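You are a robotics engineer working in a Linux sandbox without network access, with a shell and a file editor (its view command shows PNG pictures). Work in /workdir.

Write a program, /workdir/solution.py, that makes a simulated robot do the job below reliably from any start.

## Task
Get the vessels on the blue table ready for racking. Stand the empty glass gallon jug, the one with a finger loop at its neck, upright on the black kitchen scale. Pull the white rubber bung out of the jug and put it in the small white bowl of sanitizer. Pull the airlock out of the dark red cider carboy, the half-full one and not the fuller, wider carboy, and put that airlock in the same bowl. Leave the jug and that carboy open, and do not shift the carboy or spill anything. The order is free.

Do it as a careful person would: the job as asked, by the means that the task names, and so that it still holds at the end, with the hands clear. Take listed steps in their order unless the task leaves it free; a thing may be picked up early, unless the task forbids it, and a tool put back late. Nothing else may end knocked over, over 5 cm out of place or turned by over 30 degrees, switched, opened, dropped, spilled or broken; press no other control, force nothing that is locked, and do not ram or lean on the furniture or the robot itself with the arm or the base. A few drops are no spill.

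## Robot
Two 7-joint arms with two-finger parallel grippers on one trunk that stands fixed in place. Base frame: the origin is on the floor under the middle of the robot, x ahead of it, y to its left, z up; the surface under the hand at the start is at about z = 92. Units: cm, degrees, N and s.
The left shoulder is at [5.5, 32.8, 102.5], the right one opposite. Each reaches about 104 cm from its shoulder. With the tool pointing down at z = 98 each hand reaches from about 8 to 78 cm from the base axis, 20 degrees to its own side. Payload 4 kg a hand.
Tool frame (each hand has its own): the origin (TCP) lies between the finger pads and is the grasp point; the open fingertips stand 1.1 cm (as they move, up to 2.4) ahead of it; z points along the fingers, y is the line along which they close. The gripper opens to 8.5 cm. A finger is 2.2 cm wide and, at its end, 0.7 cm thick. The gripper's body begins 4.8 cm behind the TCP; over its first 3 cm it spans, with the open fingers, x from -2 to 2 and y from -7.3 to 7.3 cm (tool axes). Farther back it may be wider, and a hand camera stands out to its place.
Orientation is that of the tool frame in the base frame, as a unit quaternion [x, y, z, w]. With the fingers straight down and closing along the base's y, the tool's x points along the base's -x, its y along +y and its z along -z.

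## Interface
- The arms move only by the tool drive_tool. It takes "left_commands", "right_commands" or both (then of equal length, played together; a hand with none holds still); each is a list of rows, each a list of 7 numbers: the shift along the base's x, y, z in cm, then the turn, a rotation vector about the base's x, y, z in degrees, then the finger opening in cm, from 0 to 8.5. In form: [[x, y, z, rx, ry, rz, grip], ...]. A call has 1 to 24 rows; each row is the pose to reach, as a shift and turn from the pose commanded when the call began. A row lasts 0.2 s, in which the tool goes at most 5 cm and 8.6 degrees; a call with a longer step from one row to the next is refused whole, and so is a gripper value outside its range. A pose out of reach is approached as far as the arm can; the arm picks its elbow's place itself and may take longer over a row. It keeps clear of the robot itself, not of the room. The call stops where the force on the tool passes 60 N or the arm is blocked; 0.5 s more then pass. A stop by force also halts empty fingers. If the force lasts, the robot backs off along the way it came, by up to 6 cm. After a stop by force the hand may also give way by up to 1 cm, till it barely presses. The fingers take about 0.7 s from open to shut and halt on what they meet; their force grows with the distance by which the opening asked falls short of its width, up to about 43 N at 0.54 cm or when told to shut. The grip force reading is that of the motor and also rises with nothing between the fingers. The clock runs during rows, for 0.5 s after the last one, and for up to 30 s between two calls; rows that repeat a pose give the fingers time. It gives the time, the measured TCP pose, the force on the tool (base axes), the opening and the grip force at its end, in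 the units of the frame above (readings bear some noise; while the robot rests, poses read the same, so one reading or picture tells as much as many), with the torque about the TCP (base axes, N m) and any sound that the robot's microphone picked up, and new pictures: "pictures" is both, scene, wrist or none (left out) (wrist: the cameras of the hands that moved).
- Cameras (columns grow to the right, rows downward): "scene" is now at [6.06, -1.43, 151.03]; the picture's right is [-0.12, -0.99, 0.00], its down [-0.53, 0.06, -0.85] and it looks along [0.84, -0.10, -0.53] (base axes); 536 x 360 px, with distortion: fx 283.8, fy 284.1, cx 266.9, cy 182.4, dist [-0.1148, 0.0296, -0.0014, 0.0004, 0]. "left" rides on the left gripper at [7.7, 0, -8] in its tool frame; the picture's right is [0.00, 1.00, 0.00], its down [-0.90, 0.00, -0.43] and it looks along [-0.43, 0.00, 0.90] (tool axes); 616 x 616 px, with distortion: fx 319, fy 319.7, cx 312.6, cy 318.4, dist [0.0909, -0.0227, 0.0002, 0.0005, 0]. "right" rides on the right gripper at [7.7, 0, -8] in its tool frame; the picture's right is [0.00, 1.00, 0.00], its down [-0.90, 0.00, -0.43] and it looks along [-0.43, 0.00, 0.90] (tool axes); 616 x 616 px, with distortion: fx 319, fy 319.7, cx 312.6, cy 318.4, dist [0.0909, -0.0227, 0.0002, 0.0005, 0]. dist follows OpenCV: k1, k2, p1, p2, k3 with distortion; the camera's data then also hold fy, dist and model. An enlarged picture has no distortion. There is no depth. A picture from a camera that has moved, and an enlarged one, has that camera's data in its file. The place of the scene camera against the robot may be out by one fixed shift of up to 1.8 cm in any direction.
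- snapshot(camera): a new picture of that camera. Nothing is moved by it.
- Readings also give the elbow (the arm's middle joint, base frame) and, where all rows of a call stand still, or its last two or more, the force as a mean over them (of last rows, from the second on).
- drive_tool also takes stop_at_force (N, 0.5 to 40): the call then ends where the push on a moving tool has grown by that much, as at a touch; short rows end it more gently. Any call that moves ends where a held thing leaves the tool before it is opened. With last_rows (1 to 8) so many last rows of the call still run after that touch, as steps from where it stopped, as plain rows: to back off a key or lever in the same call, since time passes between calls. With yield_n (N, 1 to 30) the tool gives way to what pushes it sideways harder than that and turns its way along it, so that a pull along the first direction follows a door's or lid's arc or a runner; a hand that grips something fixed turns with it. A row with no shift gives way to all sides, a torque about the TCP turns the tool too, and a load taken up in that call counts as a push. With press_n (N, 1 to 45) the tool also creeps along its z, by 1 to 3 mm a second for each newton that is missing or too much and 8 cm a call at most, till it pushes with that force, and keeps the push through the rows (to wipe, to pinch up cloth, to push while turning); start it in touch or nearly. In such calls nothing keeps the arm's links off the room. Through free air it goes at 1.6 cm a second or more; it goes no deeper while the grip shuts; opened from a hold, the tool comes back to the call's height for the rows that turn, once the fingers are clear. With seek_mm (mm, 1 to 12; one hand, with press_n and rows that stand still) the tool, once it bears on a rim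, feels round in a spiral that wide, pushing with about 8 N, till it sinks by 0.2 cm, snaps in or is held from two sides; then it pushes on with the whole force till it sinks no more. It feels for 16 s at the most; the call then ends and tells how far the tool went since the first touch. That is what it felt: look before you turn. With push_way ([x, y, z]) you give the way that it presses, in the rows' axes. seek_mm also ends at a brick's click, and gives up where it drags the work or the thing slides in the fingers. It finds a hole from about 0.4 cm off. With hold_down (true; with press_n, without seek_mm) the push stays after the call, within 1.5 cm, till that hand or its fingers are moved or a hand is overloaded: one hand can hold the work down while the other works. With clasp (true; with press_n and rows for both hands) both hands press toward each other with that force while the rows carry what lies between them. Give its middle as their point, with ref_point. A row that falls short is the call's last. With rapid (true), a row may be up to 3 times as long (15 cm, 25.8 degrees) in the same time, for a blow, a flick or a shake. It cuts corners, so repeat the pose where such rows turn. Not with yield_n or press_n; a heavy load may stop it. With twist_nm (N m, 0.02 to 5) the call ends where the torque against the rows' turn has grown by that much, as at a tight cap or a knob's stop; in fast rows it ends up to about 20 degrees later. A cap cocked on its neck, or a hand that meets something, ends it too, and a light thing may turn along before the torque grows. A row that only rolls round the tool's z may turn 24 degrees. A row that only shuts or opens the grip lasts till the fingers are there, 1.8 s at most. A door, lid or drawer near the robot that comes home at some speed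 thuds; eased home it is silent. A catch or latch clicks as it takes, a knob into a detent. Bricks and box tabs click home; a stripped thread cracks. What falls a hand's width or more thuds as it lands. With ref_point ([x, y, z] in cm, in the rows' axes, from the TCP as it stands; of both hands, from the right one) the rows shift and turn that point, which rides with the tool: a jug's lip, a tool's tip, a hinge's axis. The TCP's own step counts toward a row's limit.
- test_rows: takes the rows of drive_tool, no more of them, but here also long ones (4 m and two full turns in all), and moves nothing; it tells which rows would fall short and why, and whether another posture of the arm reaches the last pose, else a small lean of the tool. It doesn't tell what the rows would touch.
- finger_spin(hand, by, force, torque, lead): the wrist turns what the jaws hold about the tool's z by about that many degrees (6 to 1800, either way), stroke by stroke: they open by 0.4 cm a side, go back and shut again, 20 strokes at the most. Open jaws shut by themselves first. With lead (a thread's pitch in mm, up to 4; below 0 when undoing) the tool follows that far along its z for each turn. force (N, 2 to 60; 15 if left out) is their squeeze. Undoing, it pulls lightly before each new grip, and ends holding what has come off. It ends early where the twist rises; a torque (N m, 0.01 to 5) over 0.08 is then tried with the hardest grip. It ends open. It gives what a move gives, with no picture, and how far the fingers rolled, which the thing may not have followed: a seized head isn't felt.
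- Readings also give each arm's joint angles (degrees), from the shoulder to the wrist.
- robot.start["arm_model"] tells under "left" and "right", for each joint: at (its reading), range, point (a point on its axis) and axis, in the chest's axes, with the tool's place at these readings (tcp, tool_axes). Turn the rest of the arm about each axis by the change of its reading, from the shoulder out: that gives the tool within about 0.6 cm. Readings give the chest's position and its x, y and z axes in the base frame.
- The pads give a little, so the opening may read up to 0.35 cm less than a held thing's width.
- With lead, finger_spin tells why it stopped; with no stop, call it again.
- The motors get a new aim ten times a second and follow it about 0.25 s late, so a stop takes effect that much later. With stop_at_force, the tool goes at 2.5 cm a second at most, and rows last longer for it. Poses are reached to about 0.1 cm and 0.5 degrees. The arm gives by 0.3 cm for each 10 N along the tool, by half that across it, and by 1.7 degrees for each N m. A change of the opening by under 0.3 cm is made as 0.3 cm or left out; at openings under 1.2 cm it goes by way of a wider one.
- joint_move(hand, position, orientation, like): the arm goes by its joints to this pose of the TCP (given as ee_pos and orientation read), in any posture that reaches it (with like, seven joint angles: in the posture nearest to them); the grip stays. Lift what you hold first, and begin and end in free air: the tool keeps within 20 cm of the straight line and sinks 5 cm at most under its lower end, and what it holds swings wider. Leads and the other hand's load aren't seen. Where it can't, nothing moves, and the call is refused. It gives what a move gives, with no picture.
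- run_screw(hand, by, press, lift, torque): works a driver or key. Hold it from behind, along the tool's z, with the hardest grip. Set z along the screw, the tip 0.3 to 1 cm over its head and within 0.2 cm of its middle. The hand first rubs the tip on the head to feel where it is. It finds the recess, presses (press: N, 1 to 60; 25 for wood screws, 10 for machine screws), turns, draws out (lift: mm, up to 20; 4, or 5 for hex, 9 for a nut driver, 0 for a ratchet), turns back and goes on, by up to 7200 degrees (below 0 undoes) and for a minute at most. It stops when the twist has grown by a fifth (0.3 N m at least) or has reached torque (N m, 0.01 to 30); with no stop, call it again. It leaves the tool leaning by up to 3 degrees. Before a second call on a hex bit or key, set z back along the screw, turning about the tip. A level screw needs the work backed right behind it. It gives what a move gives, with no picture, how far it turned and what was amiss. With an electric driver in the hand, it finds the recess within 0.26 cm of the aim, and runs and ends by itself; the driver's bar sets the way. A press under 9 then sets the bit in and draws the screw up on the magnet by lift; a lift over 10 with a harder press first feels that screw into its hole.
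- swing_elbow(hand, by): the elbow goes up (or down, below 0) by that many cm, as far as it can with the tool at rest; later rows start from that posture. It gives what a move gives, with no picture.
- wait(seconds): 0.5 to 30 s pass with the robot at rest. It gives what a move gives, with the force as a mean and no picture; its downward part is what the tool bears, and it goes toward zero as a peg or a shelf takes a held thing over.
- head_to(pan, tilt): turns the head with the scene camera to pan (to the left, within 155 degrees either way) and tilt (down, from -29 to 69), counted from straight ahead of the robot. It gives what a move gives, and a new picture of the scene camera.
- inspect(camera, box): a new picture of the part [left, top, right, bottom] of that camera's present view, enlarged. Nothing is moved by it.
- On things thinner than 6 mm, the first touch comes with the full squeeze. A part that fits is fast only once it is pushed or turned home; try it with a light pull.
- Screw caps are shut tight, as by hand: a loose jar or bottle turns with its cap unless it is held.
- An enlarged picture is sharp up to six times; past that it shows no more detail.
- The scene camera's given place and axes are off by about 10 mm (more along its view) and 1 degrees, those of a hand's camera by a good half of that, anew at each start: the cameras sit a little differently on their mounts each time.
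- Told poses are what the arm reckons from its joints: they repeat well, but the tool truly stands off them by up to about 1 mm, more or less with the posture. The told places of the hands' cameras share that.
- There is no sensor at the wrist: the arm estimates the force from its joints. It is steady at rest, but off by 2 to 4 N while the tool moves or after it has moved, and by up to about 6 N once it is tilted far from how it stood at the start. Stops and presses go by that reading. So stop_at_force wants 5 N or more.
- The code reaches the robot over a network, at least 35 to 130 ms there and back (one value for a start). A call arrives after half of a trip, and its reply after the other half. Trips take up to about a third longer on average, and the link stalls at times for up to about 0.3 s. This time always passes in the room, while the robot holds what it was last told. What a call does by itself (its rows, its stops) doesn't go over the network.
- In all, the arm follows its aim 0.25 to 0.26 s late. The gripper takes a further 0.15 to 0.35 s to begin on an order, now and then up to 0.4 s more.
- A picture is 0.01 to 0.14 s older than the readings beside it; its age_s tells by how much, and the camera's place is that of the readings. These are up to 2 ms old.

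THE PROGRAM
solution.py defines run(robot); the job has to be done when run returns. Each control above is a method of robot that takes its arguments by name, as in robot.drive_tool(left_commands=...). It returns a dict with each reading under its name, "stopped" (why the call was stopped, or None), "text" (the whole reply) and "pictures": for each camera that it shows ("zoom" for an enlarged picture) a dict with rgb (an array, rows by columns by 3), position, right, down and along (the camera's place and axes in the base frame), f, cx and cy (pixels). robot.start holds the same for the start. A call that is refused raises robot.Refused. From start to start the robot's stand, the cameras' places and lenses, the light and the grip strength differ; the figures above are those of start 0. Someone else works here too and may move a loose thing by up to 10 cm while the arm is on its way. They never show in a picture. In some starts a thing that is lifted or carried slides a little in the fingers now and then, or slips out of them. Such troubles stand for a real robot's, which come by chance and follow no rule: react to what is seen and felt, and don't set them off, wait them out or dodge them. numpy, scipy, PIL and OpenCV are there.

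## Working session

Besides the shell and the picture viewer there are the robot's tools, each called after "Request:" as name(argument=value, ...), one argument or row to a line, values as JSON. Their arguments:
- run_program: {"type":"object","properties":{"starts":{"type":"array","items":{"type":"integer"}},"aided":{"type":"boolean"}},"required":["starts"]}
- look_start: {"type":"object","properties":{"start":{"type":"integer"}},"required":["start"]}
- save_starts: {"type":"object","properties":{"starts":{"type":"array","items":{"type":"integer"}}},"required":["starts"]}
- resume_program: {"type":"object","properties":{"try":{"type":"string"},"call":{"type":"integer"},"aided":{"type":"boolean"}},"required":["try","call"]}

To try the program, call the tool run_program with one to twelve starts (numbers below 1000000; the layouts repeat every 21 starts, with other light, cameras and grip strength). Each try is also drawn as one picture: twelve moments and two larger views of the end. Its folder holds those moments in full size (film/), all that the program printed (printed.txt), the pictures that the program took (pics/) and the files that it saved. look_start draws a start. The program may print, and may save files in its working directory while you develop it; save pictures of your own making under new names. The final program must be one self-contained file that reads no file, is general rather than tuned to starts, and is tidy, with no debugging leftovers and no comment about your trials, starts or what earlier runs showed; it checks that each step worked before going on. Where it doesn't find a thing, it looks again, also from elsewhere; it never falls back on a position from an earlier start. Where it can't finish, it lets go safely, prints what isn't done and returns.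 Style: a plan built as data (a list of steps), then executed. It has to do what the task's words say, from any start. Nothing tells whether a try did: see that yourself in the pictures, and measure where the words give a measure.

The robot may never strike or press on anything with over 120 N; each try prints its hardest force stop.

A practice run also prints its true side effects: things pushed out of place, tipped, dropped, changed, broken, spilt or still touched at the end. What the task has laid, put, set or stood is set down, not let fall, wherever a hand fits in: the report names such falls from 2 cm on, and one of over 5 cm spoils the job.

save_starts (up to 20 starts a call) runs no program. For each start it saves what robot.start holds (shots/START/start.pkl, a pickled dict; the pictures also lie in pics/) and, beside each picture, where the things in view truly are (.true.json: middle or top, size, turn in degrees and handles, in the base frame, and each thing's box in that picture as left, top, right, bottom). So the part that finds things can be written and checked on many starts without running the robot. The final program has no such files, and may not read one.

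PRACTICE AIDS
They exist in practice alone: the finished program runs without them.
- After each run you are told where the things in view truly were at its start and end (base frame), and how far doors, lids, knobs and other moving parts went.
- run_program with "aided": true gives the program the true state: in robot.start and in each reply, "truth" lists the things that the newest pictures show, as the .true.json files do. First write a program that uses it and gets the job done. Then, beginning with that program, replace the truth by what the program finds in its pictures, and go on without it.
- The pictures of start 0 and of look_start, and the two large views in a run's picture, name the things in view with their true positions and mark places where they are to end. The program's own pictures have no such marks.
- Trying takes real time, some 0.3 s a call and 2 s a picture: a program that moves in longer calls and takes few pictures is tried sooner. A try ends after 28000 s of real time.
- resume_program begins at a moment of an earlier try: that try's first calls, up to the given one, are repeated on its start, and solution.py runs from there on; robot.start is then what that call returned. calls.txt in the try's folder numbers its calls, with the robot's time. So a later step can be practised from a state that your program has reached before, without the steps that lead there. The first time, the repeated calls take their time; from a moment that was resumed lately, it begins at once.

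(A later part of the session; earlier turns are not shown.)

```bash
cd /workdir; cat solution.py | sed -n 441,900p
```

```text
    def feel(self):
        """If the fingers have moved on what they hold, shut them to learn what is left."""
        if self.holding and abs(self.width - self.held_width) > 0.25:
            self.set_opening(0)

    def grip(self, width):
        """Shut the fingers, and open them again unless they hold something of this width."""
        opening = self.opening
        self.set_opening(0)
        felt = self.width
        if abs(felt - width) > 0.5:
            self.set_opening(opening)
            raise Setback(f"the {self.name} fingers shut to {felt} cm instead of {width} cm")
        self.taken_from = self.position, self.rotation

    def release(self):
        """Stop bearing or pressing the standing thing in the hand, then open the fingers."""
        if self.holding:
            self.drive(self.rows(-ARM_GIVE * self.load * UP, 4))
            self.set_opening(self.OPEN)

    def put_back(self):
        """Set what the hand holds down where it last stood, and let go."""
        position, rotation = self.taken_from
        if norm(level(position - self.position)) > 2:
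            height = max(position[2] + 7, TRAVEL_HEIGHT)
            self.move(at_height(self.position, height), rotation)
            self.move(at_height(position, height), step=3)
        if self.position[2] > position[2] + 4:
            self.move(position + 4 * UP, step=2)
        self.touch_down(5.5, force=7)
        self.release()


# ---------------------------------------------------------------- the job

def neck_grasp(place, pitch=10):
    """How the right hand holds the jug at a place: within reach, and with its wrist bent."""
    return pointing(67 + bearing(place - RIGHT_SHOULDER) / 2, pitch)


class Job:
    """The steps. Each checks its outcome and can be begun again after a setback."""

    def __init__(self, robot):
        self.link = Link(robot)
        self.left, self.right = Arm(self.link, "left"), Arm(self.link, "right")
        self.arms = {"right": self.right, "left": self.left}
        self.airlock_yaws = cycle(AIRLOCK_LOOKOUTS)
        self.seen = {}          # the newest Sighting of each model
        self.carrier = {}       # the arm that took each plug

    # ---- keeping track of things

    def lookouts(self, model):
        """Views from one place after another. Small things need two views from a hand."""
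        if model.grain > 0.25:
            for pan, tilt in HEAD_LOOKOUTS:
                yield [View(self.link.call("head_to", pan=pan, tilt=tilt)["pictures"]["scene"])]
        for lookout, arm in product(HAND_LOOKOUTS, self.arms.values()):
            if not arm.holding:
                arm.park()
                position, rotation = arm.lookout_pose(lookout)
                views = []
                for aside in (8 * arm.side, 0):
                    arm.move(position + rotation.apply([0, aside, 0]), rotation)
                    views.append(arm.look())
                arm.park()
                yield views

    def find(self, model):
        """Where a thing was last seen; failing that, look for it all over the table."""
        if model not in self.seen:
            for views in self.lookouts(model):
                sighting = search(views, model, at_height(WORKSPACE, TABLE + model.height),
                                  WORKSPACE_REACH)
                if sighting.score >= model.least_score:
                    self.seen[model] = sighting
                    break
            else:
                raise Unseen(f"the {model.name} is nowhere to be seen")
        return self.seen[model].place

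    def expect(self, model, place):
        self.seen[model] = Sighting(0.0, place)

    def track(self, model, view):
        """Find a thing anew round where it was last seen; gives how far from there it is."""
        expected = self.find(model)
        sighting = search([view], model, expected, (8, 8))
        if sighting.score < 0.8 * model.least_score:    # the hand may hide part of it
            del self.seen[model]
            raise Unseen(f"the {model.name} is not where it was expected")
        self.seen[model] = sighting
        return norm(sighting.place - expected)

    def home_in(self, arm, model, stations):
        """Near a thing by (offset, rotation) stations and measure its place from all of them.

        If it turns out to have moved, begin again at the first station.
        """
        views = []
        for _ in range(3 * len(stations)):
            offset, rotation = stations[len(views)]
            arm.move(self.find(model) + offset, rotation)
            view = arm.look()
            stayed = self.track(model, view) < (2.5 if views else 4.0)
            views = views + [view] if stayed else []
            if len(views) == len(stations):
                _, place, yaw = self.seen[model]
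                return fit(views, model, place, (1, 1, len(views) - 1), yaw).place
        raise Setback(f"the {model.name} does not stay in one place")

    def raise_hand(self, hand):
        """Draw a hand back from the table, turn its camera forward and calibrate that."""
        arm = self.arms[hand]
        if arm.position[2] < TRAVEL_HEIGHT - 5:
            arm.move(arm.position + [-5, 0, 7])
            arm.move(np.array([36, 36 * arm.side, TRAVEL_HEIGHT - 1]), pointing(180, 117))
        arm.swing(*arm.lookout_pose())
        arm.calibrate()

    # ---- the scale

    def watch_scale(self):
        """Post the left hand where it sees the scale and is out of the jug's way."""
        self.home_in(self.left, SCALE, [(np.array([-12, 25, 34]), pointing(-62, 28))])

    def see_display(self):
        view = self.left.look()
        self.track(SCALE, view)
        _, middle, axis = self.seen[SCALE]
        ends = [fit([view], DISPLAY, middle + DISPLAY_OFFSET * heading(yaw), (1, 1, 0), yaw)
                for yaw in (axis, axis + 180)]
        return view, best(ends)

    def see_pan(self):
        """The middle of the scale's pan, which lies toward the end without the display."""
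        _, display = self.see_display()
        offset = PAN_OFFSET if display.score >= DISPLAY.least_score else 0
        return self.find(SCALE) + offset * heading(display.yaw)

    def check_scale(self):
        """The display must show a number of several digits, not the zero of an empty pan."""
        self.watch_scale()
        if writing_length(*self.see_display()) < LOADED_WRITING:
            raise Setback("the scale does not show the jug's weight")

    # ---- the jug

    def top_of_held_jug(self):
        return measure_held(self.right, BUNG, NECK, play=5)

    def jug_has_slid(self, top):
        return norm(top + NECK - self.right.position) > ALLOWED_SLIDE

    def grip_neck(self, top):
        self.right.release()
        self.right.move(top + NECK, step=2)
        self.right.grip(NECK_WIDTH)

    def grip_jug(self):
        """Take the jug by its neck, unless the hand still has it."""
        arm = self.right
        if arm.holding:
            return
        if arm.opening == 0:    # it slipped out, so look under the hand first
            on_scale = norm(level(arm.position - self.find(SCALE))) < 7
            foot = at_height(arm.position, TABLE + on_scale * SCALE.height)
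            self.expect(BUNG, foot + BUNG.height * UP)
            arm.set_opening(Arm.OPEN)
        if arm.position[2] < TRAVEL_HEIGHT - 5:
            arm.move(arm.position - 7 * along(arm.rotation), step=2)
        place = self.find(BUNG)
        before = NECK - 8 * along(neck_grasp(place))
        stations = [(before + 11 * UP, neck_grasp(place, 27)), (before, neck_grasp(place))]
        self.grip_neck(self.home_in(arm, BUNG, stations))

    def hoist_jug(self):
        """Bring the jug's foot well above the bowl's rim."""
        rise = TABLE + BOWL.height + RIM_CLEARANCE + BUNG.height - self.top_of_held_jug()[2]
        if rise > 1:
            self.right.move(self.right.position + rise * UP, step=1.5)

    def set_jug_down(self, top, spot):
        """Lower the jug onto a spot till that bears it; take it anew if it has slid."""
        arm = self.right
        goal = spot + BUNG.height * UP
        gap = np.clip(top[2] - goal[2], 0, 3.5)
        arm.move(arm.position + goal - top + gap * UP, step=2)
        arm.touch_down(gap + 3, force=20)
        top = self.top_of_held_jug()
        if abs(top[2] - goal[2]) > 1.3:
            raise Setback("the jug does not stand at the height that it should")
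        arm.taken_from = arm.position, arm.rotation
        self.expect(BUNG, at_height(top, goal[2]))
        if self.jug_has_slid(top):
            self.grip_neck(self.find(BUNG))

    def lift_jug(self):
        """Check the grip before and after the lift; a jug that has slid is set down again."""
        for _ in range(2):
            top = self.top_of_held_jug()
            if self.jug_has_slid(top):
                self.set_jug_down(top, at_height(top, self.find(BUNG)[2] - BUNG.height))
            self.hoist_jug()

    def stand_jug_on_scale(self):
        arm = self.right
        pan = self.see_pan()
        self.hoist_jug()
        start, goal = arm.position, at_height(pan, arm.position[2])
        carboy = at_height(self.find(CARBOY), start[2])
        nearest = min(np.linspace(start, goal), key=lambda point: norm(point - carboy))
        if norm(nearest - carboy) < CARBOY_BERTH:
            detour = carboy + (CARBOY_BERTH + 1) * unit(nearest - carboy)
            arm.move(detour, neck_grasp(detour), step=3)
        arm.move(goal, neck_grasp(goal), step=3)
        if self.track(SCALE, self.left.look()) > 1.5:
            raise Setback("the scale has moved")
        self.set_jug_down(self.top_of_held_jug(), pan)

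    def release_jug(self):
        self.right.release()
        self.right.park()

    # ---- the bung and the airlock

    def grip_plug(self, plug, arm, stations):
        """Take a plug in its vessel's mouth. False if it has come out and slipped away."""
        if arm.holding:
            return True
        arm.opening = Arm.OPEN
        try:
            place = self.home_in(arm, plug.model, stations)
        except Unseen:
            if plug in self.carrier:
                return False
            raise
        arm.opening = plug.width + 2.5
        arm.move(place + plug.hold, step=1.5)
        arm.grip(plug.width)
        self.carrier[plug] = arm
        return True

    def lift_out(self, plug):
        """Lift a loosened plug clear of its vessel."""
        arm = self.carrier[plug]
        arm.move(arm.taken_from[0] + 8 * UP, step=1)

    def ease_bung_out(self):
        """Pull the bung up little by little while the right hand keeps the jug down."""
        left, right = self.left, self.right
        neck_height = right.taken_from[0][2]
        seated = left.taken_from[0][2] - neck_height
        for _ in range(16):
            sink = 1.3 * max(0, right.position[2] - neck_height)
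            reply = self.link.call("drive_tool", left_commands=left.rows(0.4 * UP, 2),
                                   right_commands=right.rows(-sink * UP, 2))
            left.feel()
            if not left.holding:
                raise Setback("the fingers slipped off the bung")
            if "pop" in reply["text"] or left.position[2] - right.position[2] > seated + 1.5:
                return
            if reply["stopped"]:
                break
        raise Setback("the bung does not come loose")

    def pull_bung(self):
        neck = self.right.taken_from[0]
        self.expect(BUNG, at_height(neck, TABLE + SCALE.height + BUNG.height))
        station = BUNG_PLUG.hold - 7 * along(BUNG_PLUG.grasp), BUNG_PLUG.grasp
        if self.grip_plug(BUNG_PLUG, self.left, [station]):
            self.ease_bung_out()
            self.lift_out(BUNG_PLUG)

    def pull_airlock(self):
        arm, hold, grasp = self.right, AIRLOCK_PLUG.hold, AIRLOCK_PLUG.grasp
        if not arm.holding:
            arm.park()
            self.seen.pop(CARBOY, None)
            self.expect(AIRLOCK, self.find(CARBOY) + AIRLOCK.height * UP)
        yaw = next(self.airlock_yaws)
        stations = [(hold - 20 * along(pointing(yaw, 8)), pointing(yaw, 14)),
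                    (hold - 8 * along(grasp), grasp)]
        if self.grip_plug(AIRLOCK_PLUG, arm, stations):
            arm.move(arm.position + 1.5 * UP, step=0.25)
            self.lift_out(AIRLOCK_PLUG)

    def hover_over_bowl(self, plug, *offsets):
        """Travel level till near the bowl, then sink toward it; gives the middle of its rim."""
        arm = self.carrier[plug]
        way = level(self.find(BOWL) - arm.position)
        if norm(way) > 15:
            arm.move(arm.position + way - 12 * unit(way))
        overview = 16 * UP - 7 * unit(level(along(plug.laying)))
        return self.home_in(arm, BOWL, [(offset, plug.laying) for offset in (overview, *offsets)])

    def lower_into_bowl(self, plug):
        arm, tilt = self.carrier[plug], plug.laying * plug.grasp.inv()
        hold = tilt.apply(plug.hold)
        if plug.play:
            self.hover_over_bowl(plug)
            hold = arm.position - measure_held(arm, plug.model, plug.hold, plug.play, tilt)
        rest = plug.spot + hold - tilt.apply(plug.middle * UP)
        rest = rest + self.hover_over_bowl(plug, at_height(rest, 7))
        arm.move(rest + 2.5 * UP, step=2)
        arm.touch_down(6.5, force=6)
        if arm.position[2] < rest[2] + 1.5:
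            arm.set_opening(arm.width + 1.1)
        arm.move(arm.position + 9 * UP, step=2)
        if arm.holding:
            raise Setback(f"the {plug.model.name} met something too high up in the bowl")

    def put_in_bowl(self, plug):
        """Afterwards the bowl must hold a white stopper for each plug pulled so far."""
        arm = self.carrier[plug]
        if arm.holding:
            self.lower_into_bowl(plug)
        rim = self.hover_over_bowl(plug)
        overview = arm.position
        for aside in (0, 4, -4):
            arm.move(overview + plug.laying.apply([0, aside, 0]))
            if count_stoppers(arm.look(), rim) >= len(self.carrier):
                return
        raise Unseen(f"the {plug.model.name} is not seen in the bowl")

    def park(self, plug):
        self.carrier[plug].park()

    # ---- mishaps

    def settle(self):
        """After a setback, let things come to rest and feel what the hands still hold."""
        self.link.call("wait", seconds=1.5)
        for arm in self.arms.values():
            arm.feel()

    def let_go(self):
        for arm in (self.left, self.right):
            try:
                if arm.holding:
                    arm.put_back()
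                arm.park()
            except Setback as setback:
                print(f"Could not clear the {arm.name} hand: {setback}.")


# ---------------------------------------------------------------- the plan

class Step(NamedTuple):
    goal: str
    action: Callable
    arguments: tuple = ()
    mend: Optional[Callable] = None     # comes first whenever the step is begun again


PLAN = [
    Step("raise the right hand", Job.raise_hand, ("right",)),
    Step("raise the left hand", Job.raise_hand, ("left",)),
    Step("find the cider carboy", Job.find, (CARBOY,)),
    Step("find the bowl", Job.find, (BOWL,)),
    Step("find the scale", Job.watch_scale),
    Step("take the jug by its neck", Job.grip_jug),
    Step("lift the jug", Job.lift_jug, mend=Job.grip_jug),
    Step("stand the jug on the scale", Job.stand_jug_on_scale, mend=Job.grip_jug),
    Step("pull the bung out of the jug", Job.pull_bung),
    Step("let go of the jug", Job.release_jug),
    Step("put the bung in the bowl", Job.put_in_bowl, (BUNG_PLUG,)),
    Step("take the hand away from the bung", Job.park, (BUNG_PLUG,)),
    Step("pull the airlock out of the carboy", Job.pull_airlock),
    Step("put the airlock in the bowl", Job.put_in_bowl, (AIRLOCK_PLUG,)),
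    Step("take the hand away from the airlock", Job.park, (AIRLOCK_PLUG,)),
    Step("see that the scale still bears the jug", Job.check_scale),
]


def carry_out(job, step):
    for attempt in range(ATTEMPTS):
        try:
            if attempt:
                job.settle()
                if step.mend:
                    step.mend(job)
            step.action(job, *step.arguments)
            return True
        except Setback as setback:
            print(f"Could not yet {step.goal}: {setback}.")
    return False


def run(robot):
    job = Job(robot)
    for index, step in enumerate(PLAN):
        if not carry_out(job, step):
            job.let_go()
            print("Not done:", "; ".join(undone.goal for undone in PLAN[index:]))
            return
    print("Done: the jug stands on the scale; the bung and the airlock are in the bowl.")
```

View /workdir/pics/m.png

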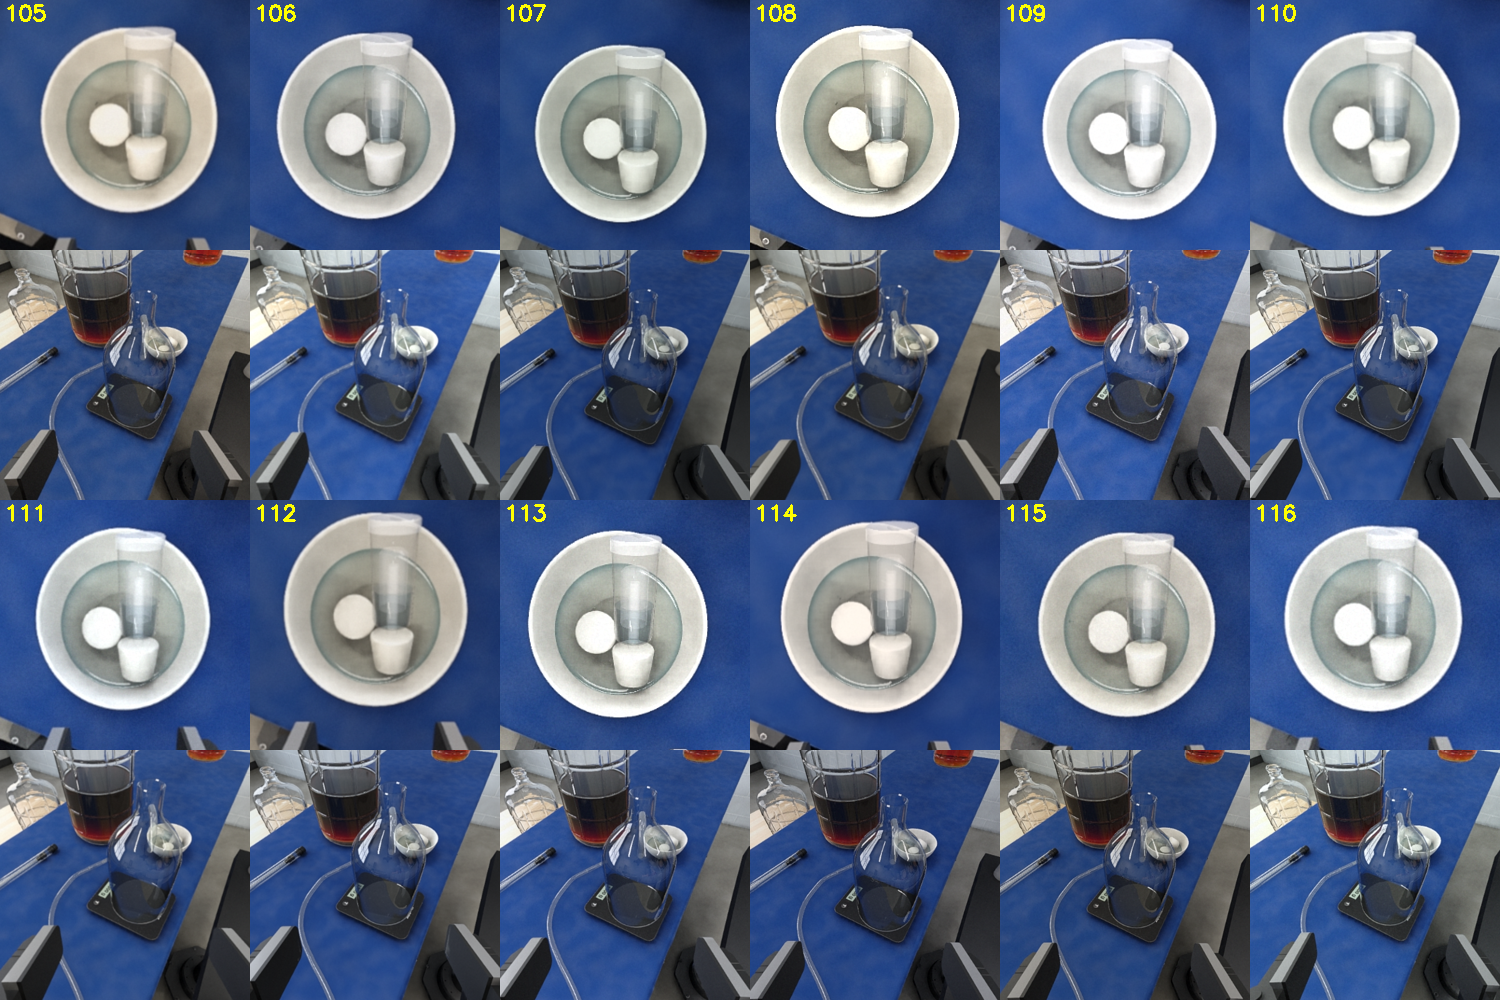

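```bash
cd /workdir; cat dev/w10.py; ls -d runs/023*; for d in runs/023*; do echo "== $d"; ls $d | head -20; done | head -40; for f in $(find runs/023* -name printed.txt | sort); do echo $f; cat $f; done
```

```text
from d2 import *
class A:
    name='right'
    def __init__(s,p): s.v=View(p); s.position,s.rotation=tool(p)
    def look(s): return s.v
for d in sys.argv[1:]:
    out=[]
    for f in sorted(glob.glob(d+'/pics/*_right.png')):
        pos,R=tool(json.load(open(f[:-3]+'json')))
        if abs(along(R)[2]+np.sin(np.radians(10)))<.04 and pos[2]<137:
            a=A(pic(f))
            try: out.append((round(pos[2]),(measure_held(a,BUNG,NECK,4)-pos)[2]))
            except Unseen: out.append((round(pos[2]),np.nan))
    out=out[1:]; print(d.split('start')[-1],' '.join('%d:%.1f'%(z,t-out[0][1]) for z,t in out))
runs/023_start105
runs/023_start106
runs/023_start107
runs/023_start108
runs/023_start109
runs/023_start110
runs/023_start111
runs/023_start112
runs/023_start113
runs/023_start114
runs/023_start115
runs/023_start116
== runs/023_start105
calls.txt
film
film.png
pics
printed.txt
solution.py
== runs/023_start106
calls.txt
film
film.png
pics
printed.txt
solution.py
== runs/023_start107
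calls.txt
film
film.png
pics
printed.txt
solution.py
== runs/023_start108
calls.txt
film
film.png
pics
printed.txt
solution.py
== runs/023_start109
calls.txt
film
film.png
pics
printed.txt
solution.py
== runs/023_start110
calls.txt
film
film.png
pics
runs/023_start105/printed.txt
Done: the jug stands on the scale; the bung and the airlock are in the bowl.
runs/023_start106/printed.txt
Done: the jug stands on the scale; the bung and the airlock are in the bowl.
runs/023_start107/printed.txt
Done: the jug stands on the scale; the bung and the airlock are in the bowl.
runs/023_start108/printed.txt
Done: the jug stands on the scale; the bung and the airlock are in the bowl.
runs/023_start109/printed.txt
Done: the jug stands on the scale; the bung and the airlock are in the bowl.
runs/023_start110/printed.txt
Done: the jug stands on the scale; the bung and the airlock are in the bowl.
runs/023_start111/printed.txt
Done: the jug stands on the scale; the bung and the airlock are in the bowl.
runs/023_start112/printed.txt
Done: the jug stands on the scale; the bung and the airlock are in the bowl.
runs/023_start113/printed.txt
Done: the jug stands on the scale; the bung and the airlock are in the bowl.
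runs/023_start114/printed.txt
Done: the jug stands on the scale; the bung and the airlock are in the bowl.
runs/023_start115/printed.txt
Done: the jug stands on the scale; the bung and the airlock are in the bowl.
runs/023_start116/printed.txt
Done: the jug stands on the scale; the bung and the airlock are in the bowl.
```

```bash
cd /workdir; for d in runs/023*; do echo "$d calls: $(wc -l < $d/calls.txt) same: $(cmp -s $d/solution.py solution.py && echo yes)"; done; echo; cut -c1-170 runs/023_start107/calls.txt | sed -n 14,50p; echo; cut -c1-170 runs/023_start116/calls.txt | sed -n 14,55p
```

```text
runs/023_start105 calls: 97 same: yes
runs/023_start106 calls: 100 same: yes
runs/023_start107 calls: 100 same: yes
runs/023_start108 calls: 96 same: yes
runs/023_start109 calls: 98 same: yes
runs/023_start110 calls: 96 same: yes
runs/023_start111 calls: 98 same: yes
runs/023_start112 calls: 97 same: yes
runs/023_start113 calls: 96 same: yes
runs/023_start114 calls: 97 same: yes
runs/023_start115 calls: 97 same: yes
runs/023_start116 calls: 104 same: yes

14 35.6 s drive_tool
15 35.7 s snapshot
16 36.8 s drive_tool
17 36.9 s snapshot
18 39.3 s drive_tool
19 39.4 s snapshot
20 40.8 s drive_tool
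21 40.9 s snapshot
22 42.4 s drive_tool
23 44.9 s drive_tool
24 45.0 s snapshot
25 45.2 s snapshot
26 47.6 s drive_tool
27 47.7 s snapshot
28 47.9 s snapshot
29 48.1 s snapshot
30 48.4 s snapshot
31 53.5 s drive_tool
32 53.6 s snapshot
33 53.9 s snapshot
34 55.2 s drive_tool
35 59.0 s drive_tool
36 59.1 s snapshot
37 60.6 s drive_tool
38 63.7 s drive_tool
39 64.5 s drive_tool
40 66.6 s drive_tool
41 68.7 s drive_tool
42 68.8 s snapshot
43 70.5 s drive_tool
44 72.0 s drive_tool
45 73.0 s drive_tool
46 74.0 s drive_tool
47 75.0 s drive_tool
48 76.6 s drive_tool
49 78.5 s drive_tool
50 79.9 s drive_tool

14 36.4 s drive_tool
15 36.5 s snapshot
16 38.4 s drive_tool
17 38.5 s snapshot
18 40.1 s drive_tool
19 42.5 s drive_tool
20 42.6 s snapshot
21 43.9 s drive_tool
22 44.0 s snapshot
23 45.6 s drive_tool
24 48.1 s drive_tool
25 48.2 s snapshot
26 48.5 s snapshot
27 50.9 s drive_tool
28 51.0 s snapshot
29 52.5 s drive_tool
30 56.4 s drive_tool
31 56.5 s snapshot
32 58.0 s drive_tool
33 60.9 s drive_tool
34 61.7 s drive_tool
35 64.1 s drive_tool
36 64.2 s snapshot
37 66.7 s drive_tool
38 66.8 s snapshot
39 67.2 s snapshot
40 72.3 s drive_tool
41 72.4 s snapshot
42 72.7 s snapshot
43 74.8 s drive_tool
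44 78.8 s drive_tool
45 78.9 s snapshot
46 81.1 s drive_tool
47 81.2 s snapshot
48 82.9 s drive_tool
49 84.5 s drive_tool
50 85.6 s drive_tool
51 86.6 s drive_tool
52 87.6 s drive_tool
53 88.6 s drive_tool
54 90.7 s drive_tool
55 92.1 s drive_tool
```

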